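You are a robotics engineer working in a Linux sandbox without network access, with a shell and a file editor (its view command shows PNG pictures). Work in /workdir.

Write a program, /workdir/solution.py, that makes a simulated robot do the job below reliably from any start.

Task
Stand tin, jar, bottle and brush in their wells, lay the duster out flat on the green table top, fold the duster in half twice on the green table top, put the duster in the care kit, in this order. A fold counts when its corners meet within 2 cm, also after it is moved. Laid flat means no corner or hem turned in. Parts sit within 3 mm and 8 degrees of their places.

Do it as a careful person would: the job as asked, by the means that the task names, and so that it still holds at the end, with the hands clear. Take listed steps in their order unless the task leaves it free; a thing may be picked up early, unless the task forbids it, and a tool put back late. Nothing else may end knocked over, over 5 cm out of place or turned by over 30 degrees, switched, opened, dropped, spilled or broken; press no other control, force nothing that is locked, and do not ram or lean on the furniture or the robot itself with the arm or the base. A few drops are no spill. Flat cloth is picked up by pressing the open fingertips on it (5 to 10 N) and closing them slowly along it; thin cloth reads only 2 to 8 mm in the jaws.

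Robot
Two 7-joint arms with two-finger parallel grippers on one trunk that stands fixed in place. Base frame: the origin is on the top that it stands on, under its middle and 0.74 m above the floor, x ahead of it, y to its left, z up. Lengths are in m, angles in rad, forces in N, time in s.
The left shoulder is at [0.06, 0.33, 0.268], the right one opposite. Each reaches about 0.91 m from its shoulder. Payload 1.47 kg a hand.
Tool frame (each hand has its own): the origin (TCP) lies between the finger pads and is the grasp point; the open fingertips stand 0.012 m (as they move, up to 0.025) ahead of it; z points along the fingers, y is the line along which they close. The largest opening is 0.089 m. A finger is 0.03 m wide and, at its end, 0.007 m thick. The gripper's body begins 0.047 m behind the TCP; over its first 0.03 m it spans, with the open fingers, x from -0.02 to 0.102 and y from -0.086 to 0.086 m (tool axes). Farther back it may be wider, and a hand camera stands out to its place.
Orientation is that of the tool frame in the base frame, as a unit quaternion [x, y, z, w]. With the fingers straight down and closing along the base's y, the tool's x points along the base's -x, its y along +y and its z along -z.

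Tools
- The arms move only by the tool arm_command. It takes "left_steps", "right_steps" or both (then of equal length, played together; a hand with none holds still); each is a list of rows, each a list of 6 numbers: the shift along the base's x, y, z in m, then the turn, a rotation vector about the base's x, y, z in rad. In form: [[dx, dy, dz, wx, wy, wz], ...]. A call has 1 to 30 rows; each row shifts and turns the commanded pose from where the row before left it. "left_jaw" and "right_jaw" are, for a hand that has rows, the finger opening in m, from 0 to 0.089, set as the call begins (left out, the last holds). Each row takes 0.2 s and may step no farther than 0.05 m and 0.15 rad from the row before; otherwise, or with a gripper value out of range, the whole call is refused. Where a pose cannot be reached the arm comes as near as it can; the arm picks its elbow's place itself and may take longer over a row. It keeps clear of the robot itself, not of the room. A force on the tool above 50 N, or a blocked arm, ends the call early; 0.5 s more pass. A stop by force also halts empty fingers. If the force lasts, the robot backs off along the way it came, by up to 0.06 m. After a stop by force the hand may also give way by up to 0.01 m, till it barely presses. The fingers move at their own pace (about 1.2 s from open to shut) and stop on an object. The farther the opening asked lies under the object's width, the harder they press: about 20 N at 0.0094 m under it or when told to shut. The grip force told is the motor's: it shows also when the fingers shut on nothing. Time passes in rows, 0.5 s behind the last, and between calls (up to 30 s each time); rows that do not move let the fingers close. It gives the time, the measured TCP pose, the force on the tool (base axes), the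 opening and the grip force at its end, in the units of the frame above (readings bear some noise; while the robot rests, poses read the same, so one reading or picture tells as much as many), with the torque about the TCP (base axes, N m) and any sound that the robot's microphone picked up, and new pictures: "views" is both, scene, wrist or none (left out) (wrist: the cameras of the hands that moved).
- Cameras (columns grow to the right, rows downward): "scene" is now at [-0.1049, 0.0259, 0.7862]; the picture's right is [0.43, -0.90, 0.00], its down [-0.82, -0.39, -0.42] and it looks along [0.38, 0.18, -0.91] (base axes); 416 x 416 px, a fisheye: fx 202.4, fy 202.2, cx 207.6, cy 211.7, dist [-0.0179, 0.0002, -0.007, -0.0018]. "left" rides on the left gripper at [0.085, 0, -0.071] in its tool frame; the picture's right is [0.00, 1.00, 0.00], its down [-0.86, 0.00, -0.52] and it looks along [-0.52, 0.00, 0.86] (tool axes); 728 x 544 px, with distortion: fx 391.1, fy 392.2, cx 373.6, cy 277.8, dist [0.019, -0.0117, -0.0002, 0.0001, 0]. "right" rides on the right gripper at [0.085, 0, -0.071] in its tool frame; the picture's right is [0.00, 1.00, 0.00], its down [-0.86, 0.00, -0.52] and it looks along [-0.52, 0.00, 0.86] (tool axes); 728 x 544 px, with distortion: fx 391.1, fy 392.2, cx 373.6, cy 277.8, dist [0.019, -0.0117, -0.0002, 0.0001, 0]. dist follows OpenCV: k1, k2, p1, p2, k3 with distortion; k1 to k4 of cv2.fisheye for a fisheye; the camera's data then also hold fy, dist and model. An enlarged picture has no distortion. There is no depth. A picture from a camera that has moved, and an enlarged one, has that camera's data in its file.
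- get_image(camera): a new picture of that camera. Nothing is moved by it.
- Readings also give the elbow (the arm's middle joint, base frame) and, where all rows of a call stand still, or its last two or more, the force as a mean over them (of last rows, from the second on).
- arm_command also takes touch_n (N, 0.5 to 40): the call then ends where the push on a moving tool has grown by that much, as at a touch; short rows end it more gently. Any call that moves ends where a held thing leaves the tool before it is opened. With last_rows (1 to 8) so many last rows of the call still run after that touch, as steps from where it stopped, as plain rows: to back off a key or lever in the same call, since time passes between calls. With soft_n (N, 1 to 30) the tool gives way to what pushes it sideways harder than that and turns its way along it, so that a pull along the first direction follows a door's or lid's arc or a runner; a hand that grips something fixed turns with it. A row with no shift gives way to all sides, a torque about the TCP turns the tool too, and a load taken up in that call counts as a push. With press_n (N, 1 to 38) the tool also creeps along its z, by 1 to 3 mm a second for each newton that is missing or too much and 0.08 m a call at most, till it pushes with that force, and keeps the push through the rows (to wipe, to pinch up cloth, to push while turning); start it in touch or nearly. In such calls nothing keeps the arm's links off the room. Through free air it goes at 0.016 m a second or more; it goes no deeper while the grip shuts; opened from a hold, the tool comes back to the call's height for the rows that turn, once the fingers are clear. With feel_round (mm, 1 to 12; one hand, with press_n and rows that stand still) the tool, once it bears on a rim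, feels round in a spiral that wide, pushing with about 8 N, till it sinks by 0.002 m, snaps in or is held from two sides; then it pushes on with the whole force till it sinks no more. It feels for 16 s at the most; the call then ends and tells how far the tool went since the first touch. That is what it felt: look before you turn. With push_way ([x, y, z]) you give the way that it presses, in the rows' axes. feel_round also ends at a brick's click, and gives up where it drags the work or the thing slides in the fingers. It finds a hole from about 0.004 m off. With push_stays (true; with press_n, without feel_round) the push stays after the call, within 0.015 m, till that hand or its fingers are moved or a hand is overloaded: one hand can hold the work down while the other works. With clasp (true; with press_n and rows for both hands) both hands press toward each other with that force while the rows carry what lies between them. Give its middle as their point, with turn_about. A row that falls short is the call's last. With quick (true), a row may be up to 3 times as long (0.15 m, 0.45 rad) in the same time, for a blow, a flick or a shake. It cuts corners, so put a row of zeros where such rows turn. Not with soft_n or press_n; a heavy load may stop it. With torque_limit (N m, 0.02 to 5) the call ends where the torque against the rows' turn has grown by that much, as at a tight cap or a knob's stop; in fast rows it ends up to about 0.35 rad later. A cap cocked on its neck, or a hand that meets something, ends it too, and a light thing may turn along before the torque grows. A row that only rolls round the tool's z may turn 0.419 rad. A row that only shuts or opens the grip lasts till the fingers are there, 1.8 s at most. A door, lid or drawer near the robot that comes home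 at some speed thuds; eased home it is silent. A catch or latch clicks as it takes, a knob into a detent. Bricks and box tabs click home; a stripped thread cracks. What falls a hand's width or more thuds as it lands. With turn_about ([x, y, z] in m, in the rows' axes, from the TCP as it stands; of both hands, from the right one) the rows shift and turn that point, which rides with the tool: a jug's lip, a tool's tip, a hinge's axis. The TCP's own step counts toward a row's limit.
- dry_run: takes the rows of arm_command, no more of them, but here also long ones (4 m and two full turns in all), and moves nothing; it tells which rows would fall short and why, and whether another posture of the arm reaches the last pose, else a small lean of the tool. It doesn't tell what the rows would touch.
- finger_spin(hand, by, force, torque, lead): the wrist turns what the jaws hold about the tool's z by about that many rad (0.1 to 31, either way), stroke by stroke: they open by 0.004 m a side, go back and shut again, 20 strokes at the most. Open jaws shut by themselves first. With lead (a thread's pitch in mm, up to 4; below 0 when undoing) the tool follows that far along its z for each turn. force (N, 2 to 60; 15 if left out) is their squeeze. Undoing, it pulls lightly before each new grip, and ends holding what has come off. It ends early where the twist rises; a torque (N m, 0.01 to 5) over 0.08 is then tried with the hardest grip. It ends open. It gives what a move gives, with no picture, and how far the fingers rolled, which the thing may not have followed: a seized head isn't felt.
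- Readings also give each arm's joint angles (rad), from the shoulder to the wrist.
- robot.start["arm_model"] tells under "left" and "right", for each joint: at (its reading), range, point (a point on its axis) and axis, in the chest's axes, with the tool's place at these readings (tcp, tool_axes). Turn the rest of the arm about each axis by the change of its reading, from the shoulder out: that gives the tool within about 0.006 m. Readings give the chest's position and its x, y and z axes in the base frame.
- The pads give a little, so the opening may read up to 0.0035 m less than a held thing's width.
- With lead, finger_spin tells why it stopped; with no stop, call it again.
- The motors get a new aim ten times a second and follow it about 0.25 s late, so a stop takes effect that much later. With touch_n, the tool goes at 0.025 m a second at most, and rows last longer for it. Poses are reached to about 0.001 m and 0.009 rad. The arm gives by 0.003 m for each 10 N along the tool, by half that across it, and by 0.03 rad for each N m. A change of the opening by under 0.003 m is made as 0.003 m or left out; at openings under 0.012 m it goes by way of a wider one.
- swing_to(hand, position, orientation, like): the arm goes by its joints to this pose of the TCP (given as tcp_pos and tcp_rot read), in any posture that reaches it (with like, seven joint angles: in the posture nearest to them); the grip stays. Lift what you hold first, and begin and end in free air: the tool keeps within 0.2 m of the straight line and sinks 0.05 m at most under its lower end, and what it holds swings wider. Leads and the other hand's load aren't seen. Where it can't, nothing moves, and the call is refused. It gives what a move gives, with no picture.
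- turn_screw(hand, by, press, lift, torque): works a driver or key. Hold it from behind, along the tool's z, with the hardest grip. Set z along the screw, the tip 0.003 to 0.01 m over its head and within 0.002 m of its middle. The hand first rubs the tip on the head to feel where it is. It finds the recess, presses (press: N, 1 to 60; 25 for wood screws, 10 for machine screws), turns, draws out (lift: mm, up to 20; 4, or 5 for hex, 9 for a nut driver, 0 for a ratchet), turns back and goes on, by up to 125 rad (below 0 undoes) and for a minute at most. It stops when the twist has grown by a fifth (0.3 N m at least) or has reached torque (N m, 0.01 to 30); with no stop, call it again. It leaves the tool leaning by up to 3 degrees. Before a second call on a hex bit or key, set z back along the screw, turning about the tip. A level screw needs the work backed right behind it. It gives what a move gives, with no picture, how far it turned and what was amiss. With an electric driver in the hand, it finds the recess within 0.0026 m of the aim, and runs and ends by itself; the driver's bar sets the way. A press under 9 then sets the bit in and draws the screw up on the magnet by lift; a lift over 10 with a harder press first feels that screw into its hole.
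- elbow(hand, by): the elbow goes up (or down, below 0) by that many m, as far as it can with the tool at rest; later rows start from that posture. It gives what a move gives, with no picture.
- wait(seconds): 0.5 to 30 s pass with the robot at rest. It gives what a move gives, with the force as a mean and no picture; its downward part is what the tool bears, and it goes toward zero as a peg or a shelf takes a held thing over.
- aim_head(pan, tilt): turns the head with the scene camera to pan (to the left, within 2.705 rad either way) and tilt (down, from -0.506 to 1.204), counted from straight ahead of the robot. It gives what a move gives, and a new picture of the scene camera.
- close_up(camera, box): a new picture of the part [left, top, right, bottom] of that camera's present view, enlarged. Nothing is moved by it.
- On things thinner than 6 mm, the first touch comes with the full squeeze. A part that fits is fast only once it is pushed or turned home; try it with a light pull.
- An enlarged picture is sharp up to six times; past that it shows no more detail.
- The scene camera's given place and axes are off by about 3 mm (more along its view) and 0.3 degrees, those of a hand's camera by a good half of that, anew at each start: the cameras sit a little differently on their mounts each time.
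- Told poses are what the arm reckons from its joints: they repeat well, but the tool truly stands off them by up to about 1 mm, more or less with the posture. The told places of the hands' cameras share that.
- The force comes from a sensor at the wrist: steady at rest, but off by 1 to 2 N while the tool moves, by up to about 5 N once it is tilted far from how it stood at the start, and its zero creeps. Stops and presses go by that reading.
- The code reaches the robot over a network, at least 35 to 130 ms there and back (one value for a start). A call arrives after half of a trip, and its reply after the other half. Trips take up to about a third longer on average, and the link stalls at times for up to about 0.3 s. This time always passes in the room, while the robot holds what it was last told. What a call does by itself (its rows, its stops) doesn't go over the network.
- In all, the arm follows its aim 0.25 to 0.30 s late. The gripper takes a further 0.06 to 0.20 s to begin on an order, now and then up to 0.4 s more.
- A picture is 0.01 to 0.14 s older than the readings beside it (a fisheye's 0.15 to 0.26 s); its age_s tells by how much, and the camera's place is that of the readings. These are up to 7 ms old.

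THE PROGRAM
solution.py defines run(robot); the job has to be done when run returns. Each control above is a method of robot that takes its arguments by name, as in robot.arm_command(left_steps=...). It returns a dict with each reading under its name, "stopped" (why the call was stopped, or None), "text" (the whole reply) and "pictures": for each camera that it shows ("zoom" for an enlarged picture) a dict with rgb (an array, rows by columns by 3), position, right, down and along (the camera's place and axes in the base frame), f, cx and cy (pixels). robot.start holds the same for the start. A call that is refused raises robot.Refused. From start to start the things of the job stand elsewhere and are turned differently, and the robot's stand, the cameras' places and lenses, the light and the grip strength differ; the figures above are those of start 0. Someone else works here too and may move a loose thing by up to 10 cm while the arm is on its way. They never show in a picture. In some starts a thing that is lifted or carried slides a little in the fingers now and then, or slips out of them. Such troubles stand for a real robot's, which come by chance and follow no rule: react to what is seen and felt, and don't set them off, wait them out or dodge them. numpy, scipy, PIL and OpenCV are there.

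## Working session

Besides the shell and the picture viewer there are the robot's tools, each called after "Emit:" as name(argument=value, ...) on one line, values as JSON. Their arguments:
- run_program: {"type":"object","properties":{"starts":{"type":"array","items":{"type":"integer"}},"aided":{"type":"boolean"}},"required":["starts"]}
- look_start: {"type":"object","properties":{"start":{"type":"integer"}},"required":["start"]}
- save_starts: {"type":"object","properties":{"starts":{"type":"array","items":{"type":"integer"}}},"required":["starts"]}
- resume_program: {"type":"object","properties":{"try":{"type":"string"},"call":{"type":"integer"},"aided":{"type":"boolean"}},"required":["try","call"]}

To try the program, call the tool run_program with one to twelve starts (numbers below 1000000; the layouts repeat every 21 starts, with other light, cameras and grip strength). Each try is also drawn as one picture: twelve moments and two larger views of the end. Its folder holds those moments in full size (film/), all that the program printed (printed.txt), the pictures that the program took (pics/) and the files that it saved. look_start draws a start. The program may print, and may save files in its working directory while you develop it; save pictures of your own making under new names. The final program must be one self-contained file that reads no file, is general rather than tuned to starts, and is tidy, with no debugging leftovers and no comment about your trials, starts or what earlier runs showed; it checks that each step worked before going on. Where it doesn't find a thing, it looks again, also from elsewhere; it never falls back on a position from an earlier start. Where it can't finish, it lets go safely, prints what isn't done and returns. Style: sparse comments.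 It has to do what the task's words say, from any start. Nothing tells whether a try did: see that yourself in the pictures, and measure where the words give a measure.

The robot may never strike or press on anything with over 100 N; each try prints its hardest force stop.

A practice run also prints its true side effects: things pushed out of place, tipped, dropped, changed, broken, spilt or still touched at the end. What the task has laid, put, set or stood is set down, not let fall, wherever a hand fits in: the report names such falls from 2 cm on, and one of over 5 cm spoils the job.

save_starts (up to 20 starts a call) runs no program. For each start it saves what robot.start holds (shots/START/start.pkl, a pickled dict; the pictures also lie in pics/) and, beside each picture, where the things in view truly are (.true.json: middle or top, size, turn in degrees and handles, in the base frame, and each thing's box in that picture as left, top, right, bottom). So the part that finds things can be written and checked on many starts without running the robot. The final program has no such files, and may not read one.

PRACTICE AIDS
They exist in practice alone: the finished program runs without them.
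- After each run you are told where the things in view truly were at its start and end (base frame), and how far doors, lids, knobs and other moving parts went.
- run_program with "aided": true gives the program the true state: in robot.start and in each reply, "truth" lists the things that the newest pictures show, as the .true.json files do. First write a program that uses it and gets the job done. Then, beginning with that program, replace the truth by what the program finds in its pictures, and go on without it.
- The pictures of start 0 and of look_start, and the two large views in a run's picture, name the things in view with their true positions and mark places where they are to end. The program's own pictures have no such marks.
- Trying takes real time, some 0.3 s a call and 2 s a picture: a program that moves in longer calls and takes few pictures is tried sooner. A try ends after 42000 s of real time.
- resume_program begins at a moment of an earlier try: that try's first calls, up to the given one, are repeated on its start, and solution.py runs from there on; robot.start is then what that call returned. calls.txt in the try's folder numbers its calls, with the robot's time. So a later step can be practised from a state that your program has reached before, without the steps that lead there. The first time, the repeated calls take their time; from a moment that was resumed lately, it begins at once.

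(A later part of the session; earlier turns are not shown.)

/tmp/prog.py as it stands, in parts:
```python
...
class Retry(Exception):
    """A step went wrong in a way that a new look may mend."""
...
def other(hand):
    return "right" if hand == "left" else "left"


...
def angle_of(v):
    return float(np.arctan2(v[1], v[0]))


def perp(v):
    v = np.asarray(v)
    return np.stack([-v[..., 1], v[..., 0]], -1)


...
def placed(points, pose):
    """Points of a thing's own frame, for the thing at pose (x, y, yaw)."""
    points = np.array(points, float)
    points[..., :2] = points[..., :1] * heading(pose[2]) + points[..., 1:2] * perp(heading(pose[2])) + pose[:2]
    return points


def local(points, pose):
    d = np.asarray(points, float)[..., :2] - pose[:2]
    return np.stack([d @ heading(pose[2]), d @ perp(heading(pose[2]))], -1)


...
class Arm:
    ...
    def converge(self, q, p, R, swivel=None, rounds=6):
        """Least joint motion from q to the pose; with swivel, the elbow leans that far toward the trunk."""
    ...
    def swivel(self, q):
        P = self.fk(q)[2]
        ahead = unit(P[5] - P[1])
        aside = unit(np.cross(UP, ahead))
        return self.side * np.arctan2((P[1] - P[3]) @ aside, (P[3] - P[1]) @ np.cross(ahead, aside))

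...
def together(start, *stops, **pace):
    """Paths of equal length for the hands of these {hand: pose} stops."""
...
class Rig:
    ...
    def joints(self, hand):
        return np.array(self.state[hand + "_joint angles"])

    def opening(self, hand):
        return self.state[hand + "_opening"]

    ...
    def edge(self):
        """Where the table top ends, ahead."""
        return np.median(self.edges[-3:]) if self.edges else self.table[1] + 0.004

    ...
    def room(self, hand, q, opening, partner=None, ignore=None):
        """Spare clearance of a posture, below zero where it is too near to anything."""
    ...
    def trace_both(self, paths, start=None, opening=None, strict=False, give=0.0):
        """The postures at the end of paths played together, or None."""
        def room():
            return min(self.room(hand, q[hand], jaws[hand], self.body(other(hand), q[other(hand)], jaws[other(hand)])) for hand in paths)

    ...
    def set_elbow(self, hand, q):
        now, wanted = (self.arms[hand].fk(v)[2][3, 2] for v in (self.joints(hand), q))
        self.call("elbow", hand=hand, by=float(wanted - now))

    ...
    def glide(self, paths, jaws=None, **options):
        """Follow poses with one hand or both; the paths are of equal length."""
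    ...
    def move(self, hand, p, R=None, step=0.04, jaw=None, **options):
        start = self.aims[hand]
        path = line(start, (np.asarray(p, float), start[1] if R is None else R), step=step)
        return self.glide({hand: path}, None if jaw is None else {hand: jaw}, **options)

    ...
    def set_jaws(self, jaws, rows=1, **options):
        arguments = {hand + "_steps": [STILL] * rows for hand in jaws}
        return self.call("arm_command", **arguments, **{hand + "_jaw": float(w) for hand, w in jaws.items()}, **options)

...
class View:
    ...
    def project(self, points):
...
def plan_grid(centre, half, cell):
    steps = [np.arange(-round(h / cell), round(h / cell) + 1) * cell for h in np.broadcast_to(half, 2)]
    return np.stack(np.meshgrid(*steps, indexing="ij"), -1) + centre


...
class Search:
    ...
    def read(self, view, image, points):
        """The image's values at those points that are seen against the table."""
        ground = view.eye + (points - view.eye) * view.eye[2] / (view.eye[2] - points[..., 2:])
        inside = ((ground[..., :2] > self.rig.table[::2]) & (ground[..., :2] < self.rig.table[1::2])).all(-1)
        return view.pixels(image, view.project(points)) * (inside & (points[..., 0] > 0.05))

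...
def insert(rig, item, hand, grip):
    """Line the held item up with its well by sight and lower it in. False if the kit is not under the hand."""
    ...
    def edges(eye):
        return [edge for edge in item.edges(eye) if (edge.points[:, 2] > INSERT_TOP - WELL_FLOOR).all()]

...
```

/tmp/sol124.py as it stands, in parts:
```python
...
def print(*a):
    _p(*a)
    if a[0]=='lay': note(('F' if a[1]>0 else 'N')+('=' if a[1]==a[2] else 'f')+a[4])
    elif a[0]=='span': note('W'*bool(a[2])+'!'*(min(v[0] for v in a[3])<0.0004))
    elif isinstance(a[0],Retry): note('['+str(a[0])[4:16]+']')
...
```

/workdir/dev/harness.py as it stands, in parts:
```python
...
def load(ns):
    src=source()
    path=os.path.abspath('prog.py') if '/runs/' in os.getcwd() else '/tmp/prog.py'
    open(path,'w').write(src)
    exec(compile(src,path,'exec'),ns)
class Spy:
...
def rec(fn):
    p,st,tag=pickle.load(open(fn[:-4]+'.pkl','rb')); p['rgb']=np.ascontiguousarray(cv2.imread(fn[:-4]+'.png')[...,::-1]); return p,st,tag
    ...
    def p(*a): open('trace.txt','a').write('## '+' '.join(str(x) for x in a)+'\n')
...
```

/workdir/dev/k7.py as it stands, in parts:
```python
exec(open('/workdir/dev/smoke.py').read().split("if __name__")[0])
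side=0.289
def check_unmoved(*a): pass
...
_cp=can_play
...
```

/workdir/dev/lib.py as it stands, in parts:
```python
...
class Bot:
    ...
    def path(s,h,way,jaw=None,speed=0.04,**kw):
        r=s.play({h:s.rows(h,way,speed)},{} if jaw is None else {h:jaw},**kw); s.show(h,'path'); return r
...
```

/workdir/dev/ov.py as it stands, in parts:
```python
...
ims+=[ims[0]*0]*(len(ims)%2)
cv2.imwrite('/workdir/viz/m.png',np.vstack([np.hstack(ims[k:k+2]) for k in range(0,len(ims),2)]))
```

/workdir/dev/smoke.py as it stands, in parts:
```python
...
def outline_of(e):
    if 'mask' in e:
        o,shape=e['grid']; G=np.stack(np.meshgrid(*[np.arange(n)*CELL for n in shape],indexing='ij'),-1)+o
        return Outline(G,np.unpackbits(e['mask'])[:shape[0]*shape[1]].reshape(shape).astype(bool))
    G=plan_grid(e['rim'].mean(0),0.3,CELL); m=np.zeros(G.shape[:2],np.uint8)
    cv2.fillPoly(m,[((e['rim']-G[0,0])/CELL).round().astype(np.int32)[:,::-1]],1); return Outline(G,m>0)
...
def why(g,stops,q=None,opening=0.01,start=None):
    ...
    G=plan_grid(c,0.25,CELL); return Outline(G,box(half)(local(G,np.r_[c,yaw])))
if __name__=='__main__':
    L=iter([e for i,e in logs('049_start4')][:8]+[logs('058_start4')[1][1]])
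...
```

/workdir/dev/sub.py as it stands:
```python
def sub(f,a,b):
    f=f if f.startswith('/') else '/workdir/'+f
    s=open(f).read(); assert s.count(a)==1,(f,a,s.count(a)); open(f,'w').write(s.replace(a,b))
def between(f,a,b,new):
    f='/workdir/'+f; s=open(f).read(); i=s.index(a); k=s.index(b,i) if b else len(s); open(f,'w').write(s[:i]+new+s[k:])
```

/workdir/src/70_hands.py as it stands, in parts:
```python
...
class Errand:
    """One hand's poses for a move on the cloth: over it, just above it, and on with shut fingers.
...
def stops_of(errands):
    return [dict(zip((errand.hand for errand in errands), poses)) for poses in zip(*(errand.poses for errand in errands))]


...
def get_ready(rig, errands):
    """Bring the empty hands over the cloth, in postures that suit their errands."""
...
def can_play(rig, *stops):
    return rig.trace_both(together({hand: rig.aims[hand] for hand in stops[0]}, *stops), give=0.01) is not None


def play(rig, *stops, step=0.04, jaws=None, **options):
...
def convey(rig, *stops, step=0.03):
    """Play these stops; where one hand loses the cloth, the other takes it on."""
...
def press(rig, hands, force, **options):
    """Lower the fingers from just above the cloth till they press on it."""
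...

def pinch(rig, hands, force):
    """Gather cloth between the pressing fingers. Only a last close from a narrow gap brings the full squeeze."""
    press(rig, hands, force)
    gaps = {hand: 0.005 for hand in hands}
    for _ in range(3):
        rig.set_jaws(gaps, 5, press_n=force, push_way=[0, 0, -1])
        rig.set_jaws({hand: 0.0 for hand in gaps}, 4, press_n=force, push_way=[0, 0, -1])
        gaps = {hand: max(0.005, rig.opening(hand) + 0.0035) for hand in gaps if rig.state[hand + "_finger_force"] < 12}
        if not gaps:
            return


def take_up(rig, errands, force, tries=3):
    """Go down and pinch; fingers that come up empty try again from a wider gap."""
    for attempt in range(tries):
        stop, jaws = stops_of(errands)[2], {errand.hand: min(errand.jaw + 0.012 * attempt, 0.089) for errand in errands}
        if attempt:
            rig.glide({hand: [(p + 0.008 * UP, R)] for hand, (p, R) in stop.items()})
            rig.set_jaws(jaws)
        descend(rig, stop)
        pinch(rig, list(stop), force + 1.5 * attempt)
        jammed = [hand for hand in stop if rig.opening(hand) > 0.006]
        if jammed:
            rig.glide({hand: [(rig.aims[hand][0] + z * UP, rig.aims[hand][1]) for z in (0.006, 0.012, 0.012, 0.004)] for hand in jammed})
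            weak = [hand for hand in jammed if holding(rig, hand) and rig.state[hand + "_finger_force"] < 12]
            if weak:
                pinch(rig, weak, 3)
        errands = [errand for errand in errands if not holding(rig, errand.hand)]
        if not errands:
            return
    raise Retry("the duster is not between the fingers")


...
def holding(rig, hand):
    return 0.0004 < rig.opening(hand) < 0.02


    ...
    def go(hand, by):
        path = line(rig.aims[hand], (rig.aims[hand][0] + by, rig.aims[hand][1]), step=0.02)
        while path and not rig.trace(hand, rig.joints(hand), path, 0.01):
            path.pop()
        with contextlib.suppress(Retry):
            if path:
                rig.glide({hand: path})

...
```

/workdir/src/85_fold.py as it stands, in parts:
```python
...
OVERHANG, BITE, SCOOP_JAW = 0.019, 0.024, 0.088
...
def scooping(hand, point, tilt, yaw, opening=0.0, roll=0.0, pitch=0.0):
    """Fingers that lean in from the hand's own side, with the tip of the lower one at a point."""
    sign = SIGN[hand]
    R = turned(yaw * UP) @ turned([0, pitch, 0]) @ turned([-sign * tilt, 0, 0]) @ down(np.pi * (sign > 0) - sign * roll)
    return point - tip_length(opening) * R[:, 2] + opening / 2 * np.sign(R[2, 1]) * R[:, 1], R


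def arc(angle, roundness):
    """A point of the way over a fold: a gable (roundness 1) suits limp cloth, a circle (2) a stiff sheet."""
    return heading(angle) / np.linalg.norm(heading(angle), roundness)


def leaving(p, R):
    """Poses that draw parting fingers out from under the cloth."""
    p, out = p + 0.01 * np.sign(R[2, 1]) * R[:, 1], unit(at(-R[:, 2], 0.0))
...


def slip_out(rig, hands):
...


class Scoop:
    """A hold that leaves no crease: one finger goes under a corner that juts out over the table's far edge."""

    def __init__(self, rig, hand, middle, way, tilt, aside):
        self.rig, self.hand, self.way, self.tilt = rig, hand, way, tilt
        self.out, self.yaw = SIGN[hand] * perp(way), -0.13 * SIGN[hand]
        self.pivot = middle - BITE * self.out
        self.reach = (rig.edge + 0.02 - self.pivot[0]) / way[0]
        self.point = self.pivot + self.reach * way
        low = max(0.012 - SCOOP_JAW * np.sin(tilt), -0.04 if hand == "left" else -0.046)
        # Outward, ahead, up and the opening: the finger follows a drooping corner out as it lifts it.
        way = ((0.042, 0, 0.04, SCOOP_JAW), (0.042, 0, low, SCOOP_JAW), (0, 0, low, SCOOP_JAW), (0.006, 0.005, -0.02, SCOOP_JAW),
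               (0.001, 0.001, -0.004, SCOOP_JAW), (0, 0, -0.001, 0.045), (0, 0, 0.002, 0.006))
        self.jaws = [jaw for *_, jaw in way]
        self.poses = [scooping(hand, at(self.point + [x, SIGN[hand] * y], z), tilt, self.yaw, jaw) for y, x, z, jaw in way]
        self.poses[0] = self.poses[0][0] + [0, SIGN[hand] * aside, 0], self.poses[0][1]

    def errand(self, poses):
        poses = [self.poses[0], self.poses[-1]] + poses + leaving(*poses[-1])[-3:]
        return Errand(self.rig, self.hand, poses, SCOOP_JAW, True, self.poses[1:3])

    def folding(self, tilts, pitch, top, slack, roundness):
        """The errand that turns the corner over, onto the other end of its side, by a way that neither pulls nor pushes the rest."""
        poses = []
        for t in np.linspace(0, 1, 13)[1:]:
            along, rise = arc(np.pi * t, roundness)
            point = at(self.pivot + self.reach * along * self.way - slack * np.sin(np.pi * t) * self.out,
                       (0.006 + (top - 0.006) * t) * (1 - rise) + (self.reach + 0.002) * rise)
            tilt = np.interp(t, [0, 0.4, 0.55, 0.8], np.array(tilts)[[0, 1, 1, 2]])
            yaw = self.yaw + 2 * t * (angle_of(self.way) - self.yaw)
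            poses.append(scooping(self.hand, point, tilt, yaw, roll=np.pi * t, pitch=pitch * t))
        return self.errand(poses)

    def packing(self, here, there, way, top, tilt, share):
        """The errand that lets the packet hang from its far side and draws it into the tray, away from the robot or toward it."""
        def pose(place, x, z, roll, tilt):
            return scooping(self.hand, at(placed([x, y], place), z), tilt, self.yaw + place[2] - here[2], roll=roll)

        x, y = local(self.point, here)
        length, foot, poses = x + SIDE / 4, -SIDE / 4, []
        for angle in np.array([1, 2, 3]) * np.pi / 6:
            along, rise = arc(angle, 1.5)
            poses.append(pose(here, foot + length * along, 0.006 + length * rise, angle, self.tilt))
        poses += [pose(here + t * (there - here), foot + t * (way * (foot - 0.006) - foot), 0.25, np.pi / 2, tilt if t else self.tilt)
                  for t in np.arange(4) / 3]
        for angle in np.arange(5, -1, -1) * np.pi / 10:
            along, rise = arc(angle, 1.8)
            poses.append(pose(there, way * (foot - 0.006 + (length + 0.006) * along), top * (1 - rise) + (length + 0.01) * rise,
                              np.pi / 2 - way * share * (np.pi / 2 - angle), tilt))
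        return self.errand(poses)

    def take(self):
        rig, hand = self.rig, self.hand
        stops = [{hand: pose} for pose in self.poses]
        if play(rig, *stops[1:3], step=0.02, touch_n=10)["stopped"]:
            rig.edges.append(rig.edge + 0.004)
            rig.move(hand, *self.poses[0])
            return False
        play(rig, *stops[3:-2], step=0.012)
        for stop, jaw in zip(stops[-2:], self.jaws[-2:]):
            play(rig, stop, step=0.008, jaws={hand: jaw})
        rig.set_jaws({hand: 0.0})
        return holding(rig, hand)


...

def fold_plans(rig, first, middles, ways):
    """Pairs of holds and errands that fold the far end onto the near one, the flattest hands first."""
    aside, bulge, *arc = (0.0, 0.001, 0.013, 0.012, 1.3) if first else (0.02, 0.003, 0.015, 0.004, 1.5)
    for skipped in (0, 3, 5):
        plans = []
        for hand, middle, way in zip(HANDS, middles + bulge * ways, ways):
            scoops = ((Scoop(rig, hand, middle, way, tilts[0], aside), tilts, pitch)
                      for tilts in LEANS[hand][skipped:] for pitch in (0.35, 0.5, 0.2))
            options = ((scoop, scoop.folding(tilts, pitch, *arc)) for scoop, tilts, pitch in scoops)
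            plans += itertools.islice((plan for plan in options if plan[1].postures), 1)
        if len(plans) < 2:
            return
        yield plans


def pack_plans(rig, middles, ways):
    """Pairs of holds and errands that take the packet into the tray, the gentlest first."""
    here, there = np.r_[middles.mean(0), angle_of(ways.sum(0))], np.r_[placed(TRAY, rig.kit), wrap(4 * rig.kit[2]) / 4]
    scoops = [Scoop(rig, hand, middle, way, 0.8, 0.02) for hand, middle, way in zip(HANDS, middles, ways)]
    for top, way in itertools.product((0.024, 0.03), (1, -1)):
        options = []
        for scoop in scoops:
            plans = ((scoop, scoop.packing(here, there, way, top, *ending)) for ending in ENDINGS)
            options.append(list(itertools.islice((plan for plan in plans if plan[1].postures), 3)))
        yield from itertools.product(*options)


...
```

```bash
cd /workdir && cat > /tmp/e.py <<'EOF'
import sys; sys.path.insert(0,'/workdir/dev')
from sub import *
between('src/85_fold.py','class Scoop:','def fold_plans(','''class Scoop:
    """A hold that leaves no crease: one finger goes under a corner that juts out over the table's far edge.
    The cloth curves up into the fingers, so on a narrow piece the hands have to close in on each other."""

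    def __init__(self, rig, hand, middle, way, tilt, narrow):
        self.rig, self.hand, self.way, self.tilt = rig, hand, way, tilt
        self.out, self.yaw, self.give = SIGN[hand] * perp(way), -0.13 * SIGN[hand], 0.0065 if narrow else 0.001
        self.pivot = middle - BITE * self.out
        self.reach = (rig.edge + 0.02 - self.pivot[0]) / way[0]
        self.point = self.pivot + self.reach * way - self.give * self.out
        spot = self.point + self.give * self.out * (0.2 if hand == "left" else 1)
        low = max(0.012 - SCOOP_JAW * np.sin(tilt), -0.04 if hand == "left" else -0.046)
        # Outward, ahead, up and the opening: the finger follows a drooping corner out as it lifts it.
        way = ((0.042 + 0.02 * narrow, 0, 0.04, SCOOP_JAW), (0.042, 0, low, SCOOP_JAW), (0, 0, low, SCOOP_JAW),
               (0.006, 0.005, -0.02, SCOOP_JAW), (0.001, 0.001, -0.004, SCOOP_JAW), (0, 0, -0.001, 0.045), (0, 0, 0.002, 0.006))
        self.jaws = [jaw for *_, jaw in way]
        self.poses = [scooping(hand, at(spot + [x, SIGN[hand] * y], z), tilt, self.yaw, jaw) for y, x, z, jaw in way]

    def errand(self, poses):
        lifted = scooping(self.hand, at(self.point - 0.002 * self.way, 0.012), self.tilt, self.yaw)
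        return Errand(self.rig, self.hand, [self.poses[0], lifted] + poses + leaving(*poses[-1])[-3:], SCOOP_JAW, True, self.poses[1:3])

    def folding(self, tilts, pitch, top, slack, roundness):
        """The errand that turns the corner over, onto the other end of its side, by a way that neither pulls nor pushes the rest."""
        poses = []
        for t in np.linspace(0, 1, 13)[1:]:
            along, rise = arc(np.pi * t, roundness)
            inward = self.give * (1 - 0.4 * t) + slack * np.sin(np.pi * t)
            point = at(self.pivot + self.reach * along * self.way - inward * self.out,
                       (0.006 + (top - 0.006) * t) * (1 - rise) + (self.reach + 0.002) * rise)
            tilt = np.interp(t, [0, 0.4, 0.55, 0.8], np.array(tilts)[[0, 1, 1, 2]])
            yaw = self.yaw + 2 * t * (angle_of(self.way) - self.yaw)
            poses.append(scooping(self.hand, point, tilt, yaw, roll=np.pi * t, pitch=pitch * t))
        return self.errand(poses)

    def packing(self, here, there, way, top, tilt, share):
        """The errand that lets the packet hang from its far side and draws it into the tray, away from the robot or toward it."""
        def pose(place, x, z, roll, tilt):
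            inward = 0.012 * (self.tilt - tilt) * SIGN[self.hand]
            return scooping(self.hand, at(placed([x, y - inward], place), z), tilt, self.yaw + place[2] - here[2], roll=roll)

        x, y = local(self.point, here)
        length, foot, poses = x + SIDE / 4, -SIDE / 4, []
        for angle in np.array([1, 2, 3]) * np.pi / 6:
            along, rise = arc(angle, 1.5)
            poses.append(pose(here, foot + length * along, 0.006 + length * rise, angle, self.tilt))
        poses += [pose(here + t * (there - here), foot + t * (way * (foot - 0.006) - foot), 0.25, np.pi / 2, tilt if t else self.tilt)
                  for t in np.arange(4) / 3]
        for angle in np.arange(5, -1, -1) * np.pi / 10:
            along, rise = arc(angle, 1.8)
            poses.append(pose(there, way * (foot - 0.006 + (length + 0.006) * along), top * (1 - rise) + (length + 0.01) * rise,
                              np.pi / 2 - way * share * (np.pi / 2 - angle), tilt))
        return self.errand(poses)

    def take(self):
        rig, hand = self.rig, self.hand
        stops = [{hand: pose} for pose in self.poses]
        if play(rig, *stops[1:3], step=0.02, touch_n=10)["stopped"]:
            rig.edges.append(rig.edge + 0.004)
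            rig.move(hand, *self.poses[0])
            return False
        play(rig, *stops[3:-2], step=0.012)
        for stop, jaw in zip(stops[-2:], self.jaws[-2:]):
            play(rig, stop, step=0.008, jaws={hand: jaw})
        rig.set_jaws({hand: 0.0})
        return holding(rig, hand)


def take_across(rig, piece, plans):
    """Take the corners, play the errands and let go. False if the hands cannot get there."""
    errands = [errand for _, errand in plans]
    if not get_ready(rig, errands):
        return False
    check_unmoved(rig, "left", piece.outline)
    if all(scoop.take() for scoop, _ in plans[::-1]):
        play(rig, stops_of(errands)[2], step=0.004)
        squeeze(rig, weak_gaps(rig, HANDS))
    if not all(holding(rig, hand) for hand in HANDS):
        slip_out(rig, [hand for hand in HANDS if rig.opening(hand) < 0.02] or HANDS[1:])
        raise Retry("the duster's corner is not between the fingers")
    convey(rig, *stops_of(errands)[3:-3], step=0.02)
    slip_out(rig, HANDS)
    return True


''')
sub('src/85_fold.py','aside, bulge, *arc = (0.0, 0.001, 0.013, 0.012, 1.3) if first else (0.02, 0.003, 0.015, 0.004, 1.5)','bulge, *course = (0.001, 0.013, 0.011, 1.3) if first else (0.003, 0.015, 0.002, 1.5)')
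sub('src/85_fold.py','tilts[0], aside), tilts','tilts[0], not first), tilts')
sub('src/85_fold.py','pitch, *arc))','pitch, *course))')
sub('src/85_fold.py','way, 0.8, 0.02)','way, 0.8, True)')
between('src/70_hands.py','def pinch(','def take_up(','''def weak_gaps(rig, hands):
    """For the hands that squeeze weakly, the opening to shut from once more."""
    return {hand: max(0.005, rig.opening(hand) + 0.0035) for hand in hands if rig.state[hand + "_finger_force"] < 12}


def squeeze(rig, gaps, rows=1, **options):
    """Shut by way of these openings: only a last close from a narrow gap brings the full squeeze."""
    for _ in range(3):
        if gaps:
            rig.set_jaws(gaps, rows, **options)
            rig.set_jaws({hand: 0.0 for hand in gaps}, max(rows - 1, 1), **options)
            gaps = weak_gaps(rig, gaps)


def pinch(rig, hands, force):
    """Gather cloth between the pressing fingers."""
    press(rig, hands, force)
    squeeze(rig, {hand: 0.005 for hand in hands}, 5, press_n=force, push_way=[0, 0, -1])


''')
EOF
python /tmp/e.py; (timeout 550 python dev/k7.py 20 10 > /tmp/a.txt 2>&1 &  timeout 550 python dev/k7.py 7 1 > /tmp/b.txt 2>&1; wait); cat /tmp/a.txt /tmp/b.txt
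```

```text
20 F1 F2 packed 123 3 30
10 F1 F2 packed 106 8 27
7 F1 F2 packed 95 6 43
1 F1 F2 WHY (-0.011, 'trunk', 'left', 32, (0.32, -0.096, 0.239), '')
1 the arms cannot make that move 90 6 43
```

```bash
cd /workdir && cat > /tmp/e.py <<'EOF'
import sys; sys.path.insert(0,'/workdir/dev')
from sub import *
between('src/70_hands.py','def can_play(','    reply = rig.glide(paths, jaws, **options)\n    if not reply["stopped"] and any','''def make_room(rig, paths):
    """Whether the arms can follow these paths, if need be with an elbow raised or lowered."""
    if rig.trace_both(paths, give=0.01):
        return True
    for change, hand in itertools.product((0.12, -0.12, 0.25, -0.25), paths):
        arm, q = rig.arms[hand], rig.joints(hand)
        moved = arm.converge(q, *arm.fk(q)[:2], arm.swivel(q) + change, 20) if abs(arm.swivel(q)) > 0.25 else None
        if moved is not None and rig.room(hand, moved, rig.opening(hand)) > -0.005 and rig.trace_both(paths, {hand: moved}, give=0.005):
            rig.set_elbow(hand, moved)
            break
    return rig.trace_both(paths, give=0.01) is not None


def play(rig, *stops, step=0.04, jaws=None, **options):
    paths = together({hand: rig.aims[hand] for hand in stops[0]}, *stops, step=step)
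    if not make_room(rig, paths):
        raise Retry("the arms cannot make that move")
''')
between('dev/k7.py','_cp=can_play','for i in map','''_cp=make_room
def make_room(g,paths):
    n=len(g.robot.log); ok=_cp(g,paths)
    if len(g.robot.log)>n: print('elbow',end=' ')
    if not ok: print('WHY',why(g,[dict(zip(paths,p)) for p in zip(*paths.values())],opening=g.opening(list(paths)[0])))
    return ok
''')
EOF
python /tmp/e.py; grep -n can_play src/*.py; (timeout 550 python dev/k7.py 8 17 > /tmp/a.txt 2>&1 &  timeout 550 python dev/k7.py 1 19 > /tmp/b.txt 2>&1; wait); cat /tmp/a.txt /tmp/b.txt; cat dev/fl2.py
```

```text
8 F1 F2 packed 99 3 40
17 F1 F2 packed 99 6 25
1 F1 F2 elbow packed 95 6 47
19 F1 F2 packed 99 6 38
exec(open('/workdir/dev/smoke.py').read().split("if __name__")[0])
import re
D=[]
for d in sorted(glob.glob('/workdir/runs/*_start*')):
    if not os.path.exists(d+'/log.pkl') or int(d.split('/')[-1][:3])<40: continue
    L=pickle.load(open(d+'/log.pkl','rb'))
    for k,e in enumerate(L):
        a=e['area']/SIDE**2
        if e.get('truth') and e['marks'] and a<0.9 and not e.get('stage') and os.path.exists(d+'/'+e['pic']) and (len(dict(e['marks']))==1 or re.search(r' [NF][=f]',e['note'])):
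            D.append((d,k,e,L[k-1] if k else None,L[k+1]['area']/SIDE**2 if k+1<len(L) else None))
print(len(D),collections.Counter(d.split('/')[-1][:3] for d,*_ in D))
pickle.dump(D,open('/workdir/viz/flat_data.pkl','wb'))
st=collections.Counter()
for d,k,e,prev,nxt in D:
    o=outline_of(e); C=np.array(e['truth']['own_corners'])[:,:2]; b=min(int(o.share*10),6)
    ids={}
    for c in o.corners:
        dd=np.linalg.norm(C-Hold(c,0).point,axis=1); ids[c]=dd.argmin() if dd.min()<0.055 else None
    P=sorted(itertools.combinations(o.corners,2),key=lambda p:-promise(o,*p,[]))
    good=[ids[a] is not None and ids[b] is not None and (ids[a]-ids[b])%2==1 and norm(a.point-b.point)>0.13 for a,b in P]
    st[b,'n']+=1; st[b,'avail']+=any(good); st[b,'top']+=bool(good and good[0])
print([(b,st[b,'n'],st[b,'avail'],st[b,'top']) for b in range(1,7)])
```

```bash
cd /workdir && cat > dev/fl3.py <<'EOF'
exec(open('/workdir/dev/smoke.py').read().split("if __name__")[0])
D=pickle.load(open('/workdir/viz/flat_data.pkl','rb'))
def tile(d,e,nxt,px=380):
    o=outline_of(e); p,st,_=harness.rec(d+'/'+e['pic']); v=View(p,np.zeros(6)); half=0.2
    G=plan_grid(o.centre,half,2*half/px)[:px,:px]; u=v.project(at(G,0.006).reshape(-1,3)).reshape(px,px,2).astype(np.float32)
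    im=cv2.remap(p['rgb'][...,::-1].copy(),u[...,0],u[...,1],cv2.INTER_CUBIC)
    P=lambda q: tuple(((np.array(q)[:2]-G[0,0])/(2*half/px))[::-1].round().astype(int).tolist())
    for k,c in enumerate(e['truth']['own_corners']): cv2.circle(im,P(c),4,(255,0,0) if c[2]>0.004 else (255,255,0),-1); cv2.putText(im,str(k),(P(c)[0]+5,P(c)[1]-5),0,0.6,(255,0,0),2)
    for c in o.corners: cv2.putText(im,f'{c.quality*10:.0f}',P(c.point-0.02*c.inward),0,0.45,(255,255,255),1)
    for h,m in e['marks']: cv2.drawMarker(im,P(m),(0,0,255),cv2.MARKER_TILTED_CROSS,12,2)
    cv2.putText(im,f"{d.split('/')[-1]}:{e['n']} {o.share:.2f}>{nxt or 0:.2f}{e['note'][:14]}",(2,14),0,0.45,(0,255,255),1); return im
if __name__=='__main__':
    S=[x for x in D if any(k in x[0] for k in sys.argv[2:])][int(sys.argv[1]):][:20]
    T=[tile(d,e,n) for d,k,e,p,n in S]; T+=[T[0]*0]*(-len(T)%5)
    cv2.imwrite('/workdir/viz/m.png',np.vstack([np.hstack(T[i:i+5]) for i in range(0,len(T),5)]))
EOF
python dev/fl3.py 2 124_start166
```

```text
(no output)
```

View /workdir/viz/m.png

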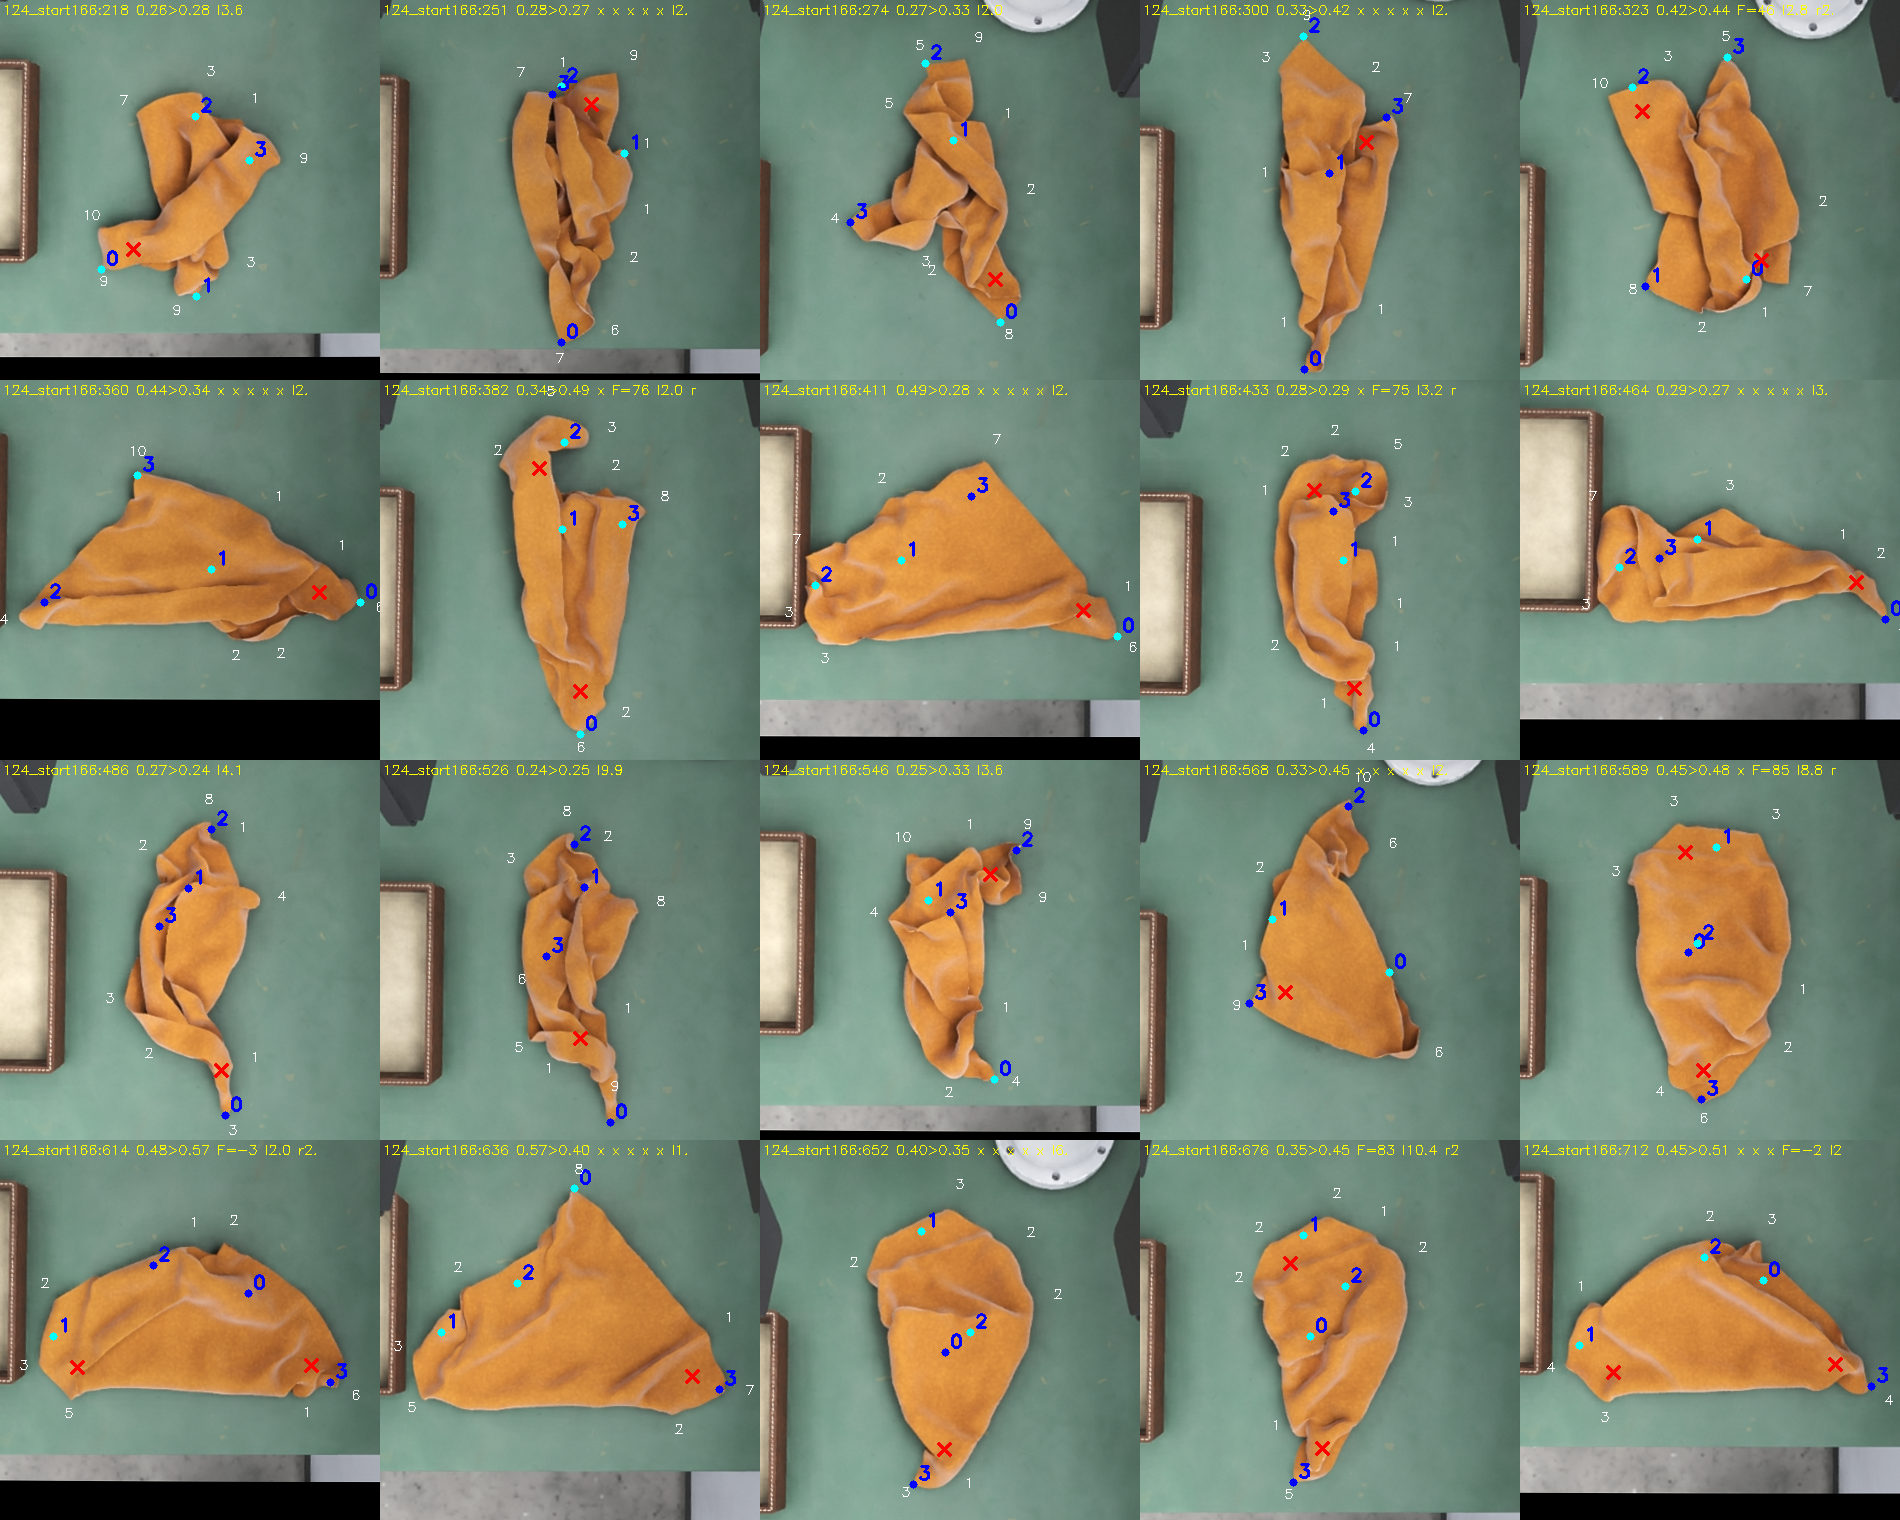

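```bash
cd /workdir && sed -n 1,110p src/40_view.py; grep -n "def plan_grid" -A6 src/*.py
```

```text
# ---------------------------------------------------------------- pictures

TABLE_GREEN = np.float32([112, 140, 117])
# Bands of log(red / green), log(blue / green) and brightness, once the table has been given its true colour.
COLOURS = {
    "table": ((-0.40, -0.11), (-0.36, -0.03), (45, 230)),
    "cream": ((0.00, 0.18), (-0.42, -0.11), (50, 330)),
    "well": ((0.00, 0.40), (-0.70, -0.10), (15, 200)),
    "leather": ((0.18, 1.00), (-0.50, 0.00), (10, 150)),
    "label": ((-0.07, 0.09), (-0.17, 0.02), (150, 330)),
    "white": ((-0.11, 0.09), (-0.20, 0.08), (90, 330)),
    "black": ((-0.15, 0.15), (-0.20, 0.20), (-20, 145)),
    "yellow": ((-0.04, 0.24), (-1.60, -0.36), (105, 330)),
    "amber": ((0.35, 1.50), (-2.00, -0.40), (15, 125)),
    "band": ((-1.60, -0.30), (-0.70, -0.10), (15, 150)),
    "wood": ((0.095, 0.30), (-0.50, -0.18), (100, 330)),
    "tan": ((-0.04, 0.30), (-0.50, -0.07), (70, 330)),
    "orange": ((0.24, 1.20), (-2.50, -0.52), (30, 330)),
    "metal": ((-0.09, 0.12), (-0.10, 0.20), (55, 330)),
    "paper": ((-0.07, 0.18), (-0.34, -0.04), (110, 330)),
    "warm": ((0.08, 1.20), (-2.50, 0.00), (30, 330)),
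}


def within(value, band, soft):
    return np.clip(np.minimum(value - band[0], band[1] - value) / soft + 0.5, 0, 1)


class View:
    def __init__(self, picture, mount=np.zeros(6)):
        axes = Rotation.from_matrix(np.array([picture[k] for k in ("right", "down", "along")]).T).as_matrix()
        self.eye, self.axes = picture["position"] + axes @ mount[:3], axes @ turned(mount[3:])
        self.focal = np.array([picture["f"], picture.get("fy", picture["f"])])
        self.centre = np.array([picture["cx"], picture["cy"]])
        self.dist, self.fisheye = picture.get("dist", np.zeros(5)), picture.get("model") == "fisheye"
        rgb = picture["rgb"].astype(np.float32) + 1
        green = (rgb[..., 1] > 1.1 * rgb[..., 0]) & (rgb[..., 1] > 1.04 * rgb[..., 2]) & (rgb[..., 1] > 70) \
            & (rgb[..., 1] < 1.5 * rgb[..., 0])
        self.gain = TABLE_GREEN / np.median(rgb[green], 0) if green.mean() > 0.01 else np.ones(3, np.float32)
        self.rgb = rgb * self.gain
        self.grey, self.red = self.rgb.mean(2), 3 * (self.rgb[..., 0] - self.rgb[..., 1])
        r, g, b = cv2.split(cv2.GaussianBlur(self.rgb, (0, 0), 0.7))
        self.tones = np.log(r / g), np.log(b / g), (r + g + b) / 3
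        self.maps, self.clear = {"any": np.ones_like(self.grey)}, np.ones_like(self.grey)

    def behind(self, spheres):
        """The same view, with what these spheres hide left out."""
        view, turns = copy.copy(self), np.linspace(0, 2 * np.pi, 12, endpoint=False)[:, None]
        view.clear = self.clear.copy()
        for sphere in spheres:
            way = sphere[:3] - self.eye
            if norm(way) > 1.2 * sphere[3] and way @ self.axes[:, 2] > 0.3 * norm(way):
                a = unit(np.cross(way, self.axes[:, 0] + 0.01))
                rim = sphere[:3] + 1.1 * sphere[3] * (np.cos(turns) * a + np.sin(turns) * np.cross(unit(way), a))
                cv2.fillConvexPoly(view.clear, self.project(rim).clip(-3000, 3000).round().astype(np.int32), 0.0)
        return view

    def colour(self, name):
        if name not in self.maps:
            if name.startswith("not "):
                self.maps[name] = 1 - self.colour(name[4:])
            else:
                bands = zip(self.tones, COLOURS[name], (0.05, 0.07, 30))
                self.maps[name] = np.prod([within(*band) for band in bands], 0)
        return self.maps[name]

    def project(self, points):
        c, k = (np.asarray(points, float) - self.eye) @ self.axes, self.dist
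        if self.fisheye:
            r = np.hypot(c[..., :1], c[..., 1:2]) + 1e-12
            t = np.minimum(np.arctan2(r, c[..., 2:]), 1.6)
            n = c[..., :2] / r * t * np.polyval([k[3], k[2], k[1], k[0], 1], t * t)
        else:
            n = c[..., :2] / np.maximum(c[..., 2:], 1e-4)
            r2 = np.minimum((n * n).sum(-1, keepdims=True), 2.5)
            tangential = np.array([k[3], k[2]])
            n = n * (np.polyval([k[4], k[1], k[0], 1], r2) + 2 * (n @ tangential)[..., None]) + r2 * tangential
        return n * self.focal + self.centre

    def pixels(self, image, uv, outside=0.0):
        shape = uv.shape[:-1]
        flat = np.clip(uv.reshape(-1, 2), -9, 9999).astype(np.float32)
        padded = np.resize(flat, (len(flat) // 512 + 1, 512, 2))
        values = cv2.remap(image, padded, None, cv2.INTER_LINEAR, borderValue=outside)
        return values.reshape((-1,) + image.shape[2:])[:len(flat)].reshape(shape + image.shape[2:])

    def sample(self, name, points):
        """How far the points have this colour, and how far they are in sight."""
        uv = self.project(points)
        seen = self.pixels(self.clear, uv)
        return self.pixels(self.colour(name), uv) * seen, seen


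class Edge:
    """A line on a thing, with the way to its brighter (or redder) side and the colours on either side."""

    def __init__(self, points, toward, bright, dark, shown=True, red=False):
        keep = np.broadcast_to(shown, len(points))
        self.points, self.along = points[keep], unit(np.gradient(points, axis=0))[keep]
        self.toward = np.broadcast_to(toward, points.shape)[keep]
        self.bright, self.dark, self.red = bright, dark, red

    def seek(self, view, p, R, reach):
        """Model points in sight, their normals in the picture, where the edge lies and whether it was found."""
        world = self.points @ R.T + p
        uv = view.project(world)
        along = unit(view.project(world + 1e-4 * self.along @ R.T) - uv)
        normal = perp(along)
        normal *= np.sign(((view.project(world + 1e-4 * self.toward @ R.T) - uv) * normal).sum(1))[:, None]
        offsets = np.arange(-reach - 4, reach + 4.1, 0.5)
src/40_view.py:153:def plan_grid(centre, half, cell):
src/40_view.py-154-    steps = [np.arange(-round(h / cell), round(h / cell) + 1) * cell for h in np.broadcast_to(half, 2)]
src/40_view.py-155-    return np.stack(np.meshgrid(*steps, indexing="ij"), -1) + centre
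src/40_view.py-156-
src/40_view.py-157-
src/40_view.py-158-def match(view, patches, size, yaws, grid, base=0.0, count=3):
src/40_view.py-159-    """The best places (score, x, y, yaw) for a pattern of patches, each given as (height, colour, outline test)."""
```

Emit:
resume_program(try="124_start149", call=296, aided=true)

```text
start 149: the program ran to its end; ended at 1008 s after 260 calls; force stops 0; side effects: none; picture: runs/138_start149/film.png
truly, at the start (base frame, m): care kit middle [0.446, -0.211, 0.015], turned 89.0 degrees; horsehair brush middle [0.196, -0.072, 0.018], turned -155.0 degrees; balm tin middle [0.058, -0.196, 0.014], turned 173.0 degrees; wax jar middle [0.232, -0.367, 0.021], turned 79.0 degrees; lotion bottle middle [0.296, -0.381, 0.042], turned 95.0 degrees; duster middle [0.375, 0.19, 0.02], its own corners [[0.407, 0.06, 0.001], [0.388, 0.19, 0.001], [0.276, 0.295, 0.001], [0.43, 0.174, 0.021]], 20% lying open; green table top top [0.25, 0.012, 0.0], turned 0.0 degrees; care kit top [0.447, -0.161, 0.005], turned 89.0 degrees
truly, at the end (base frame, m): care kit middle [0.446, -0.211, 0.015], turned 89.0 degrees; horsehair brush middle [0.443, -0.309, 0.03], turned 179.0 degrees; balm tin middle [0.506, -0.299, 0.026], turned 116.0 degrees; wax jar middle [0.38, -0.286, 0.033], turned 55.0 degrees; lotion bottle middle [0.377, -0.331, 0.054], turned -164.0 degrees; duster middle [0.478, -0.164, 0.015], its own corners [[0.528, -0.239, 0.013], [0.52, -0.238, 0.006], [0.519, -0.241, 0.006], [0.513, -0.247, 0.01]], 21% lying open; green table top top [0.25, 0.012, 0.0], turned 0.0 degrees; care kit top [0.447, -0.16, 0.005], turned 89.0 degrees
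```

```bash
cd /workdir && grep '^## ' runs/138_*/trace.txt | grep -v "before\|c3\|c9" | cut -c1-200; grep -v "^      q\|get_image\|cloth \[\|^## " runs/138_*/trace.txt | grep -A6 "{'left_jaw': 0.0} L n=1 p=\[0.[56]" | sed -E 's/t=[0-9.]+ [0-9]+s\] arm_command//; s/p=\[[^]]*\]//g' | cut -c1-130
```

```text
## look n=2 area 1.013 sides [289 286 284 281] 0.96 (array([-4.,  3.,  2.,  5.]), array([284., 287.]), array([295., 293.]))
## look n=4 area 1.011 sides [289 286 285 281] 0.96 (array([-4.,  3.,  2.,  5.]), array([283., 289.]), array([295., 293.]))
## side 0.2899999999989984 [np.float64(0.5995), np.float64(0.5985)] [[546,263],[258,263],[260,-27],[550,-17]] [[261,-29,2],[256,261,1],[547,265,10],[548,-17,1]]
## look n=21 area 1.008 sides [282 286 286 291] 0.96 (array([ 3.,  0.,  5., -2.]), array([289., 284.]), array([294., 289.]))
## look n=32 area 0.982 sides [281 276 283 291] 0.94 (array([ 3.,  1., 13., -2.]), array([275., 282.]), array([288., 290.]))
## took right tilt 0.8 edge 0.5995 True n 43 [[327,-27,2],[329,257,1],[623,258,2],[610,-21,20]] tips [[614,237,63],[619,-3,4]] [887,17] 0.02
## took left tilt 0.8 edge 0.5995 True n 50 [[327,-27,2],[329,257,1],[620,253,24],[610,-21,20]] tips [[620,232,4],[620,-3,4]] [17,17] 0.024
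## c6 n 59 [[326,-27,2],[328,257,1],[477,245,164],[473,-18,150]] tips [[475,222,147],[473,9,149]] [17,17] 0.164
## c12 n 67 [[324,-28,3],[326,257,1],[340,251,34],[341,-12,31]] tips [[330,233,13],[326,0,13]] [17,17] 0.034
## off n 69 [[323,-28,2],[326,257,1],[324,262,2],[327,-25,10]] tips [[344,257,98],[337,-23,97]] [215,215] 0.013
## look n=77 area 0.523 sides [288 142 294 144] 0.51 
## F1[151,300] 03:5/9[-4,-3,-8] 12:5/5[2,-5,-1] top 0.013
## look n=88 area 0.508 sides [145 286 131 288] 0.5 
## look n=99 area 0.513 sides [288 145 287 134] 0.49 
## look n=110 area 0.496 sides [287 145 276 133] 0.51 
## look n=121 area 0.493 sides [286 144 275 131] 0.5 
## look n=132 area 0.509 sides [289 143 284 132] 0.5 
## took right tilt 0.8 edge 0.6000 True n 145 [[625,30,22],[338,17,1],[334,16,2],[624,32,21]] tips [[615,162,64],[620,49,4]] [887,20] 0.022
## took left tilt 0.8 edge 0.6000 True n 152 [[625,30,22],[339,17,1],[335,16,2],[624,32,21]] tips [[620,137,4],[620,50,4]] [107,20] 0.022
## c6 n 161 [[481,29,158],[339,18,1],[334,17,2],[480,28,154]] tips [[484,133,138],[478,51,143]] [81,20] 0.158
## c12 n 169 [[334,26,34],[337,18,1],[333,17,3],[341,26,32]] tips [[348,130,15],[337,44,15]] [23,20] 0.034
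## off n 171 [[328,16,10],[333,22,1],[329,21,1],[324,31,3]] tips [[357,160,102],[343,18,102]] [215,220] 0.016
## look n=176 area 0.271 sides [153 145 149 141] 0.26 
## F2[150,155] 16/17 [[-1,-6,10],[5,-1,1],[1,-1,1],[-5,8,3]] top 0.016
## look n=195 area 0.273 sides [150 141 153 144] 0.25 
## look n=206 area 0.271 sides [140 154 144 150] 0.27 
## took right tilt 0.8 edge 0.5995 True n 219 [[621,29,27],[614,37,17],[613,32,21],[604,28,26]] tips [[614,167,63],[620,51,5]] [884,32] 0.027
## took left tilt 0.8 edge 0.5995 True n 226 [[621,29,28],[614,37,17],[613,33,21],[604,28,26]] tips [[619,142,4],[620,51,6]] [35,32] 0.028
## c6 n 235 [[402,-130,273],[403,-125,260],[403,-130,263],[404,-143,262]] tips [[404,-31,250],[402,-112,250]] [35,29] 0.273
## c12 n 247 [[508,-221,90],[505,-218,76],[503,-222,81],[493,-229,83]] tips [[509,-122,63],[510,-204,64]] [35,29] 0.09
## c15 n 251 [[518,-220,50],[514,-216,37],[511,-219,42],[501,-224,45]] tips [[519,-122,24],[520,-204,24]] [35,29] 0.05
## off n 253 [[528,-239,13],[520,-238,6],[519,-241,6],[513,-247,10]] tips [[520,-98,109],[521,-228,109]] [215,220] 0.05
## look n=258 area 0.207 sides [129 135 138  96] 0.21 
## look n=260 area 0.205 sides [123 133 138  99] 0.21 
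## tray[136,153] 17/17 [[8,2,13],[0,3,6],[-1,0,6],[-7,-6,10]] top 0.05
## [[-76,-83],[-75,-75],[-78,-74],[-84,-68]] [np.float64(0.5995), np.float64(0.5985), np.float64(0.5995), np.float64(0.6), np.float64(0.5995), np.float64(0.5995), np.float64(0.5995), np.float64(0.6), 
[49  {'left_jaw': 0.0} L n=1  F=[-0.6, 0.0, 1.1] o=0.0017/28.0
[51  {} L n=2  F=[-0.6, -0.1, 1.0] o=0.0017/27.9 R n=2  F=[-0.6, 0.1, 0.6] o=0.0017/24.2
[52  {} L n=14  F=[-0.5, -0.5, 0.9] o=0.0017/27.7 R n=14  F=[-0.9, 0.1, 0.3] o=0.0017/24.2
[56  {} L n=8  F=[-0.3, -0.1, 1.1] o=0.0017/27.6 R n=8  F=[-0.5, 0.0, 0.3] o=0.0017/24.2
[60  {} L n=9  F=[-0.6, -0.2, 0.9] o=0.0017/28.1 R n=9  F=[-0.5, 0.3, 0.4] o=0.0017/24.4
[64  {} L n=9  F=[-0.5, 0.0, 1.3] o=0.0017/27.8 R n=9  F=[-0.6, 0.2, 0.6] o=0.0017/24.2
[68  {'left_jaw': 0.022, 'right_jaw': 0.022} L n=8  F=[-0.2, 0.0, 0.6] o=0.0215/0.0 R n=8  F=[-0.2, 0.1, 0.4] o=0.0215/0.0
--
[151  {'left_jaw': 0.0} L n=1  F=[-0.3, -0.2, 1.1] o=0.0107/17.6
[153  {} L n=3  F=[-0.7, -0.3, 1.2] o=0.0107/18.1 R n=3  F=[-0.7, 0.2, 0.3] o=0.002/27.6
[154  {} L n=16  F=[-0.4, -0.3, 1.3] o=0.0104/16.6 R n=16  F=[-0.4, 0.3, 0.6] o=0.002/27.7
[158  {} L n=9  F=[-0.1, -1.3, 0.6] o=0.0081/27.9 R n=9  F=[-0.4, 1.1, 0.5] o=0.002/27.0
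[162  {} L n=8  F=[-0.1, -4.2, 1.0] o=0.0023/27.9 R n=8  F=[-0.5, 4.0, 0.3] o=0.002/27.2
[166  {} L n=11  F=[-0.6, -7.7, 1.1] o=0.0023/27.8 R n=11  F=[-0.3, 7.5, 0.6] o=0.002/27.5
[170  {'left_jaw': 0.022, 'right_jaw': 0.022} L n=8  F=[-0.4, -0.3, 0.5] o=0.0215/0.0 R n=8  F=[-0.6, 0.2, 0.6] o=0.022/0.1
--
[225  {'left_jaw': 0.0} L n=1  F=[0.2, -1.4, 3.6] o=0.0035/27.7
[227  {} L n=2  F=[-0.2, -0.1, 1.1] o=0.0035/27.8 R n=2  F=[0.1, 0.2, 0.6] o=0.0029/27.7
[228  {} L n=20  F=[-0.5, -3.5, 0.8] o=0.0035/27.4 R n=20  F=[-0.1, 3.8, 0.5] o=0.0029/28.2
[232  {} L n=16  F=[-0.3, -4.5, 0.6] o=0.0035/27.3 R n=16  F=[-0.1, 4.6, 0.7] o=0.0029/27.4
[236 t=982.5 815s] elbow {'by': 0.0299} L n=0  F=[-0.3, -4.7, 1.1] o=0.0035/28.5
[237  {} L n=9  F=[-0.5, -4.0, 0.9] o=0.0035/27.9 R n=9  F=[-0.1, 3.8, 0.7] o=0.0029/28.0
[238  {} L n=1  F=[-0.3, -4.4, 1.1] o=0.0035/27.0 R n=1  F=[0.0, 4.5, 0.5] o=0.0029/28.0
```

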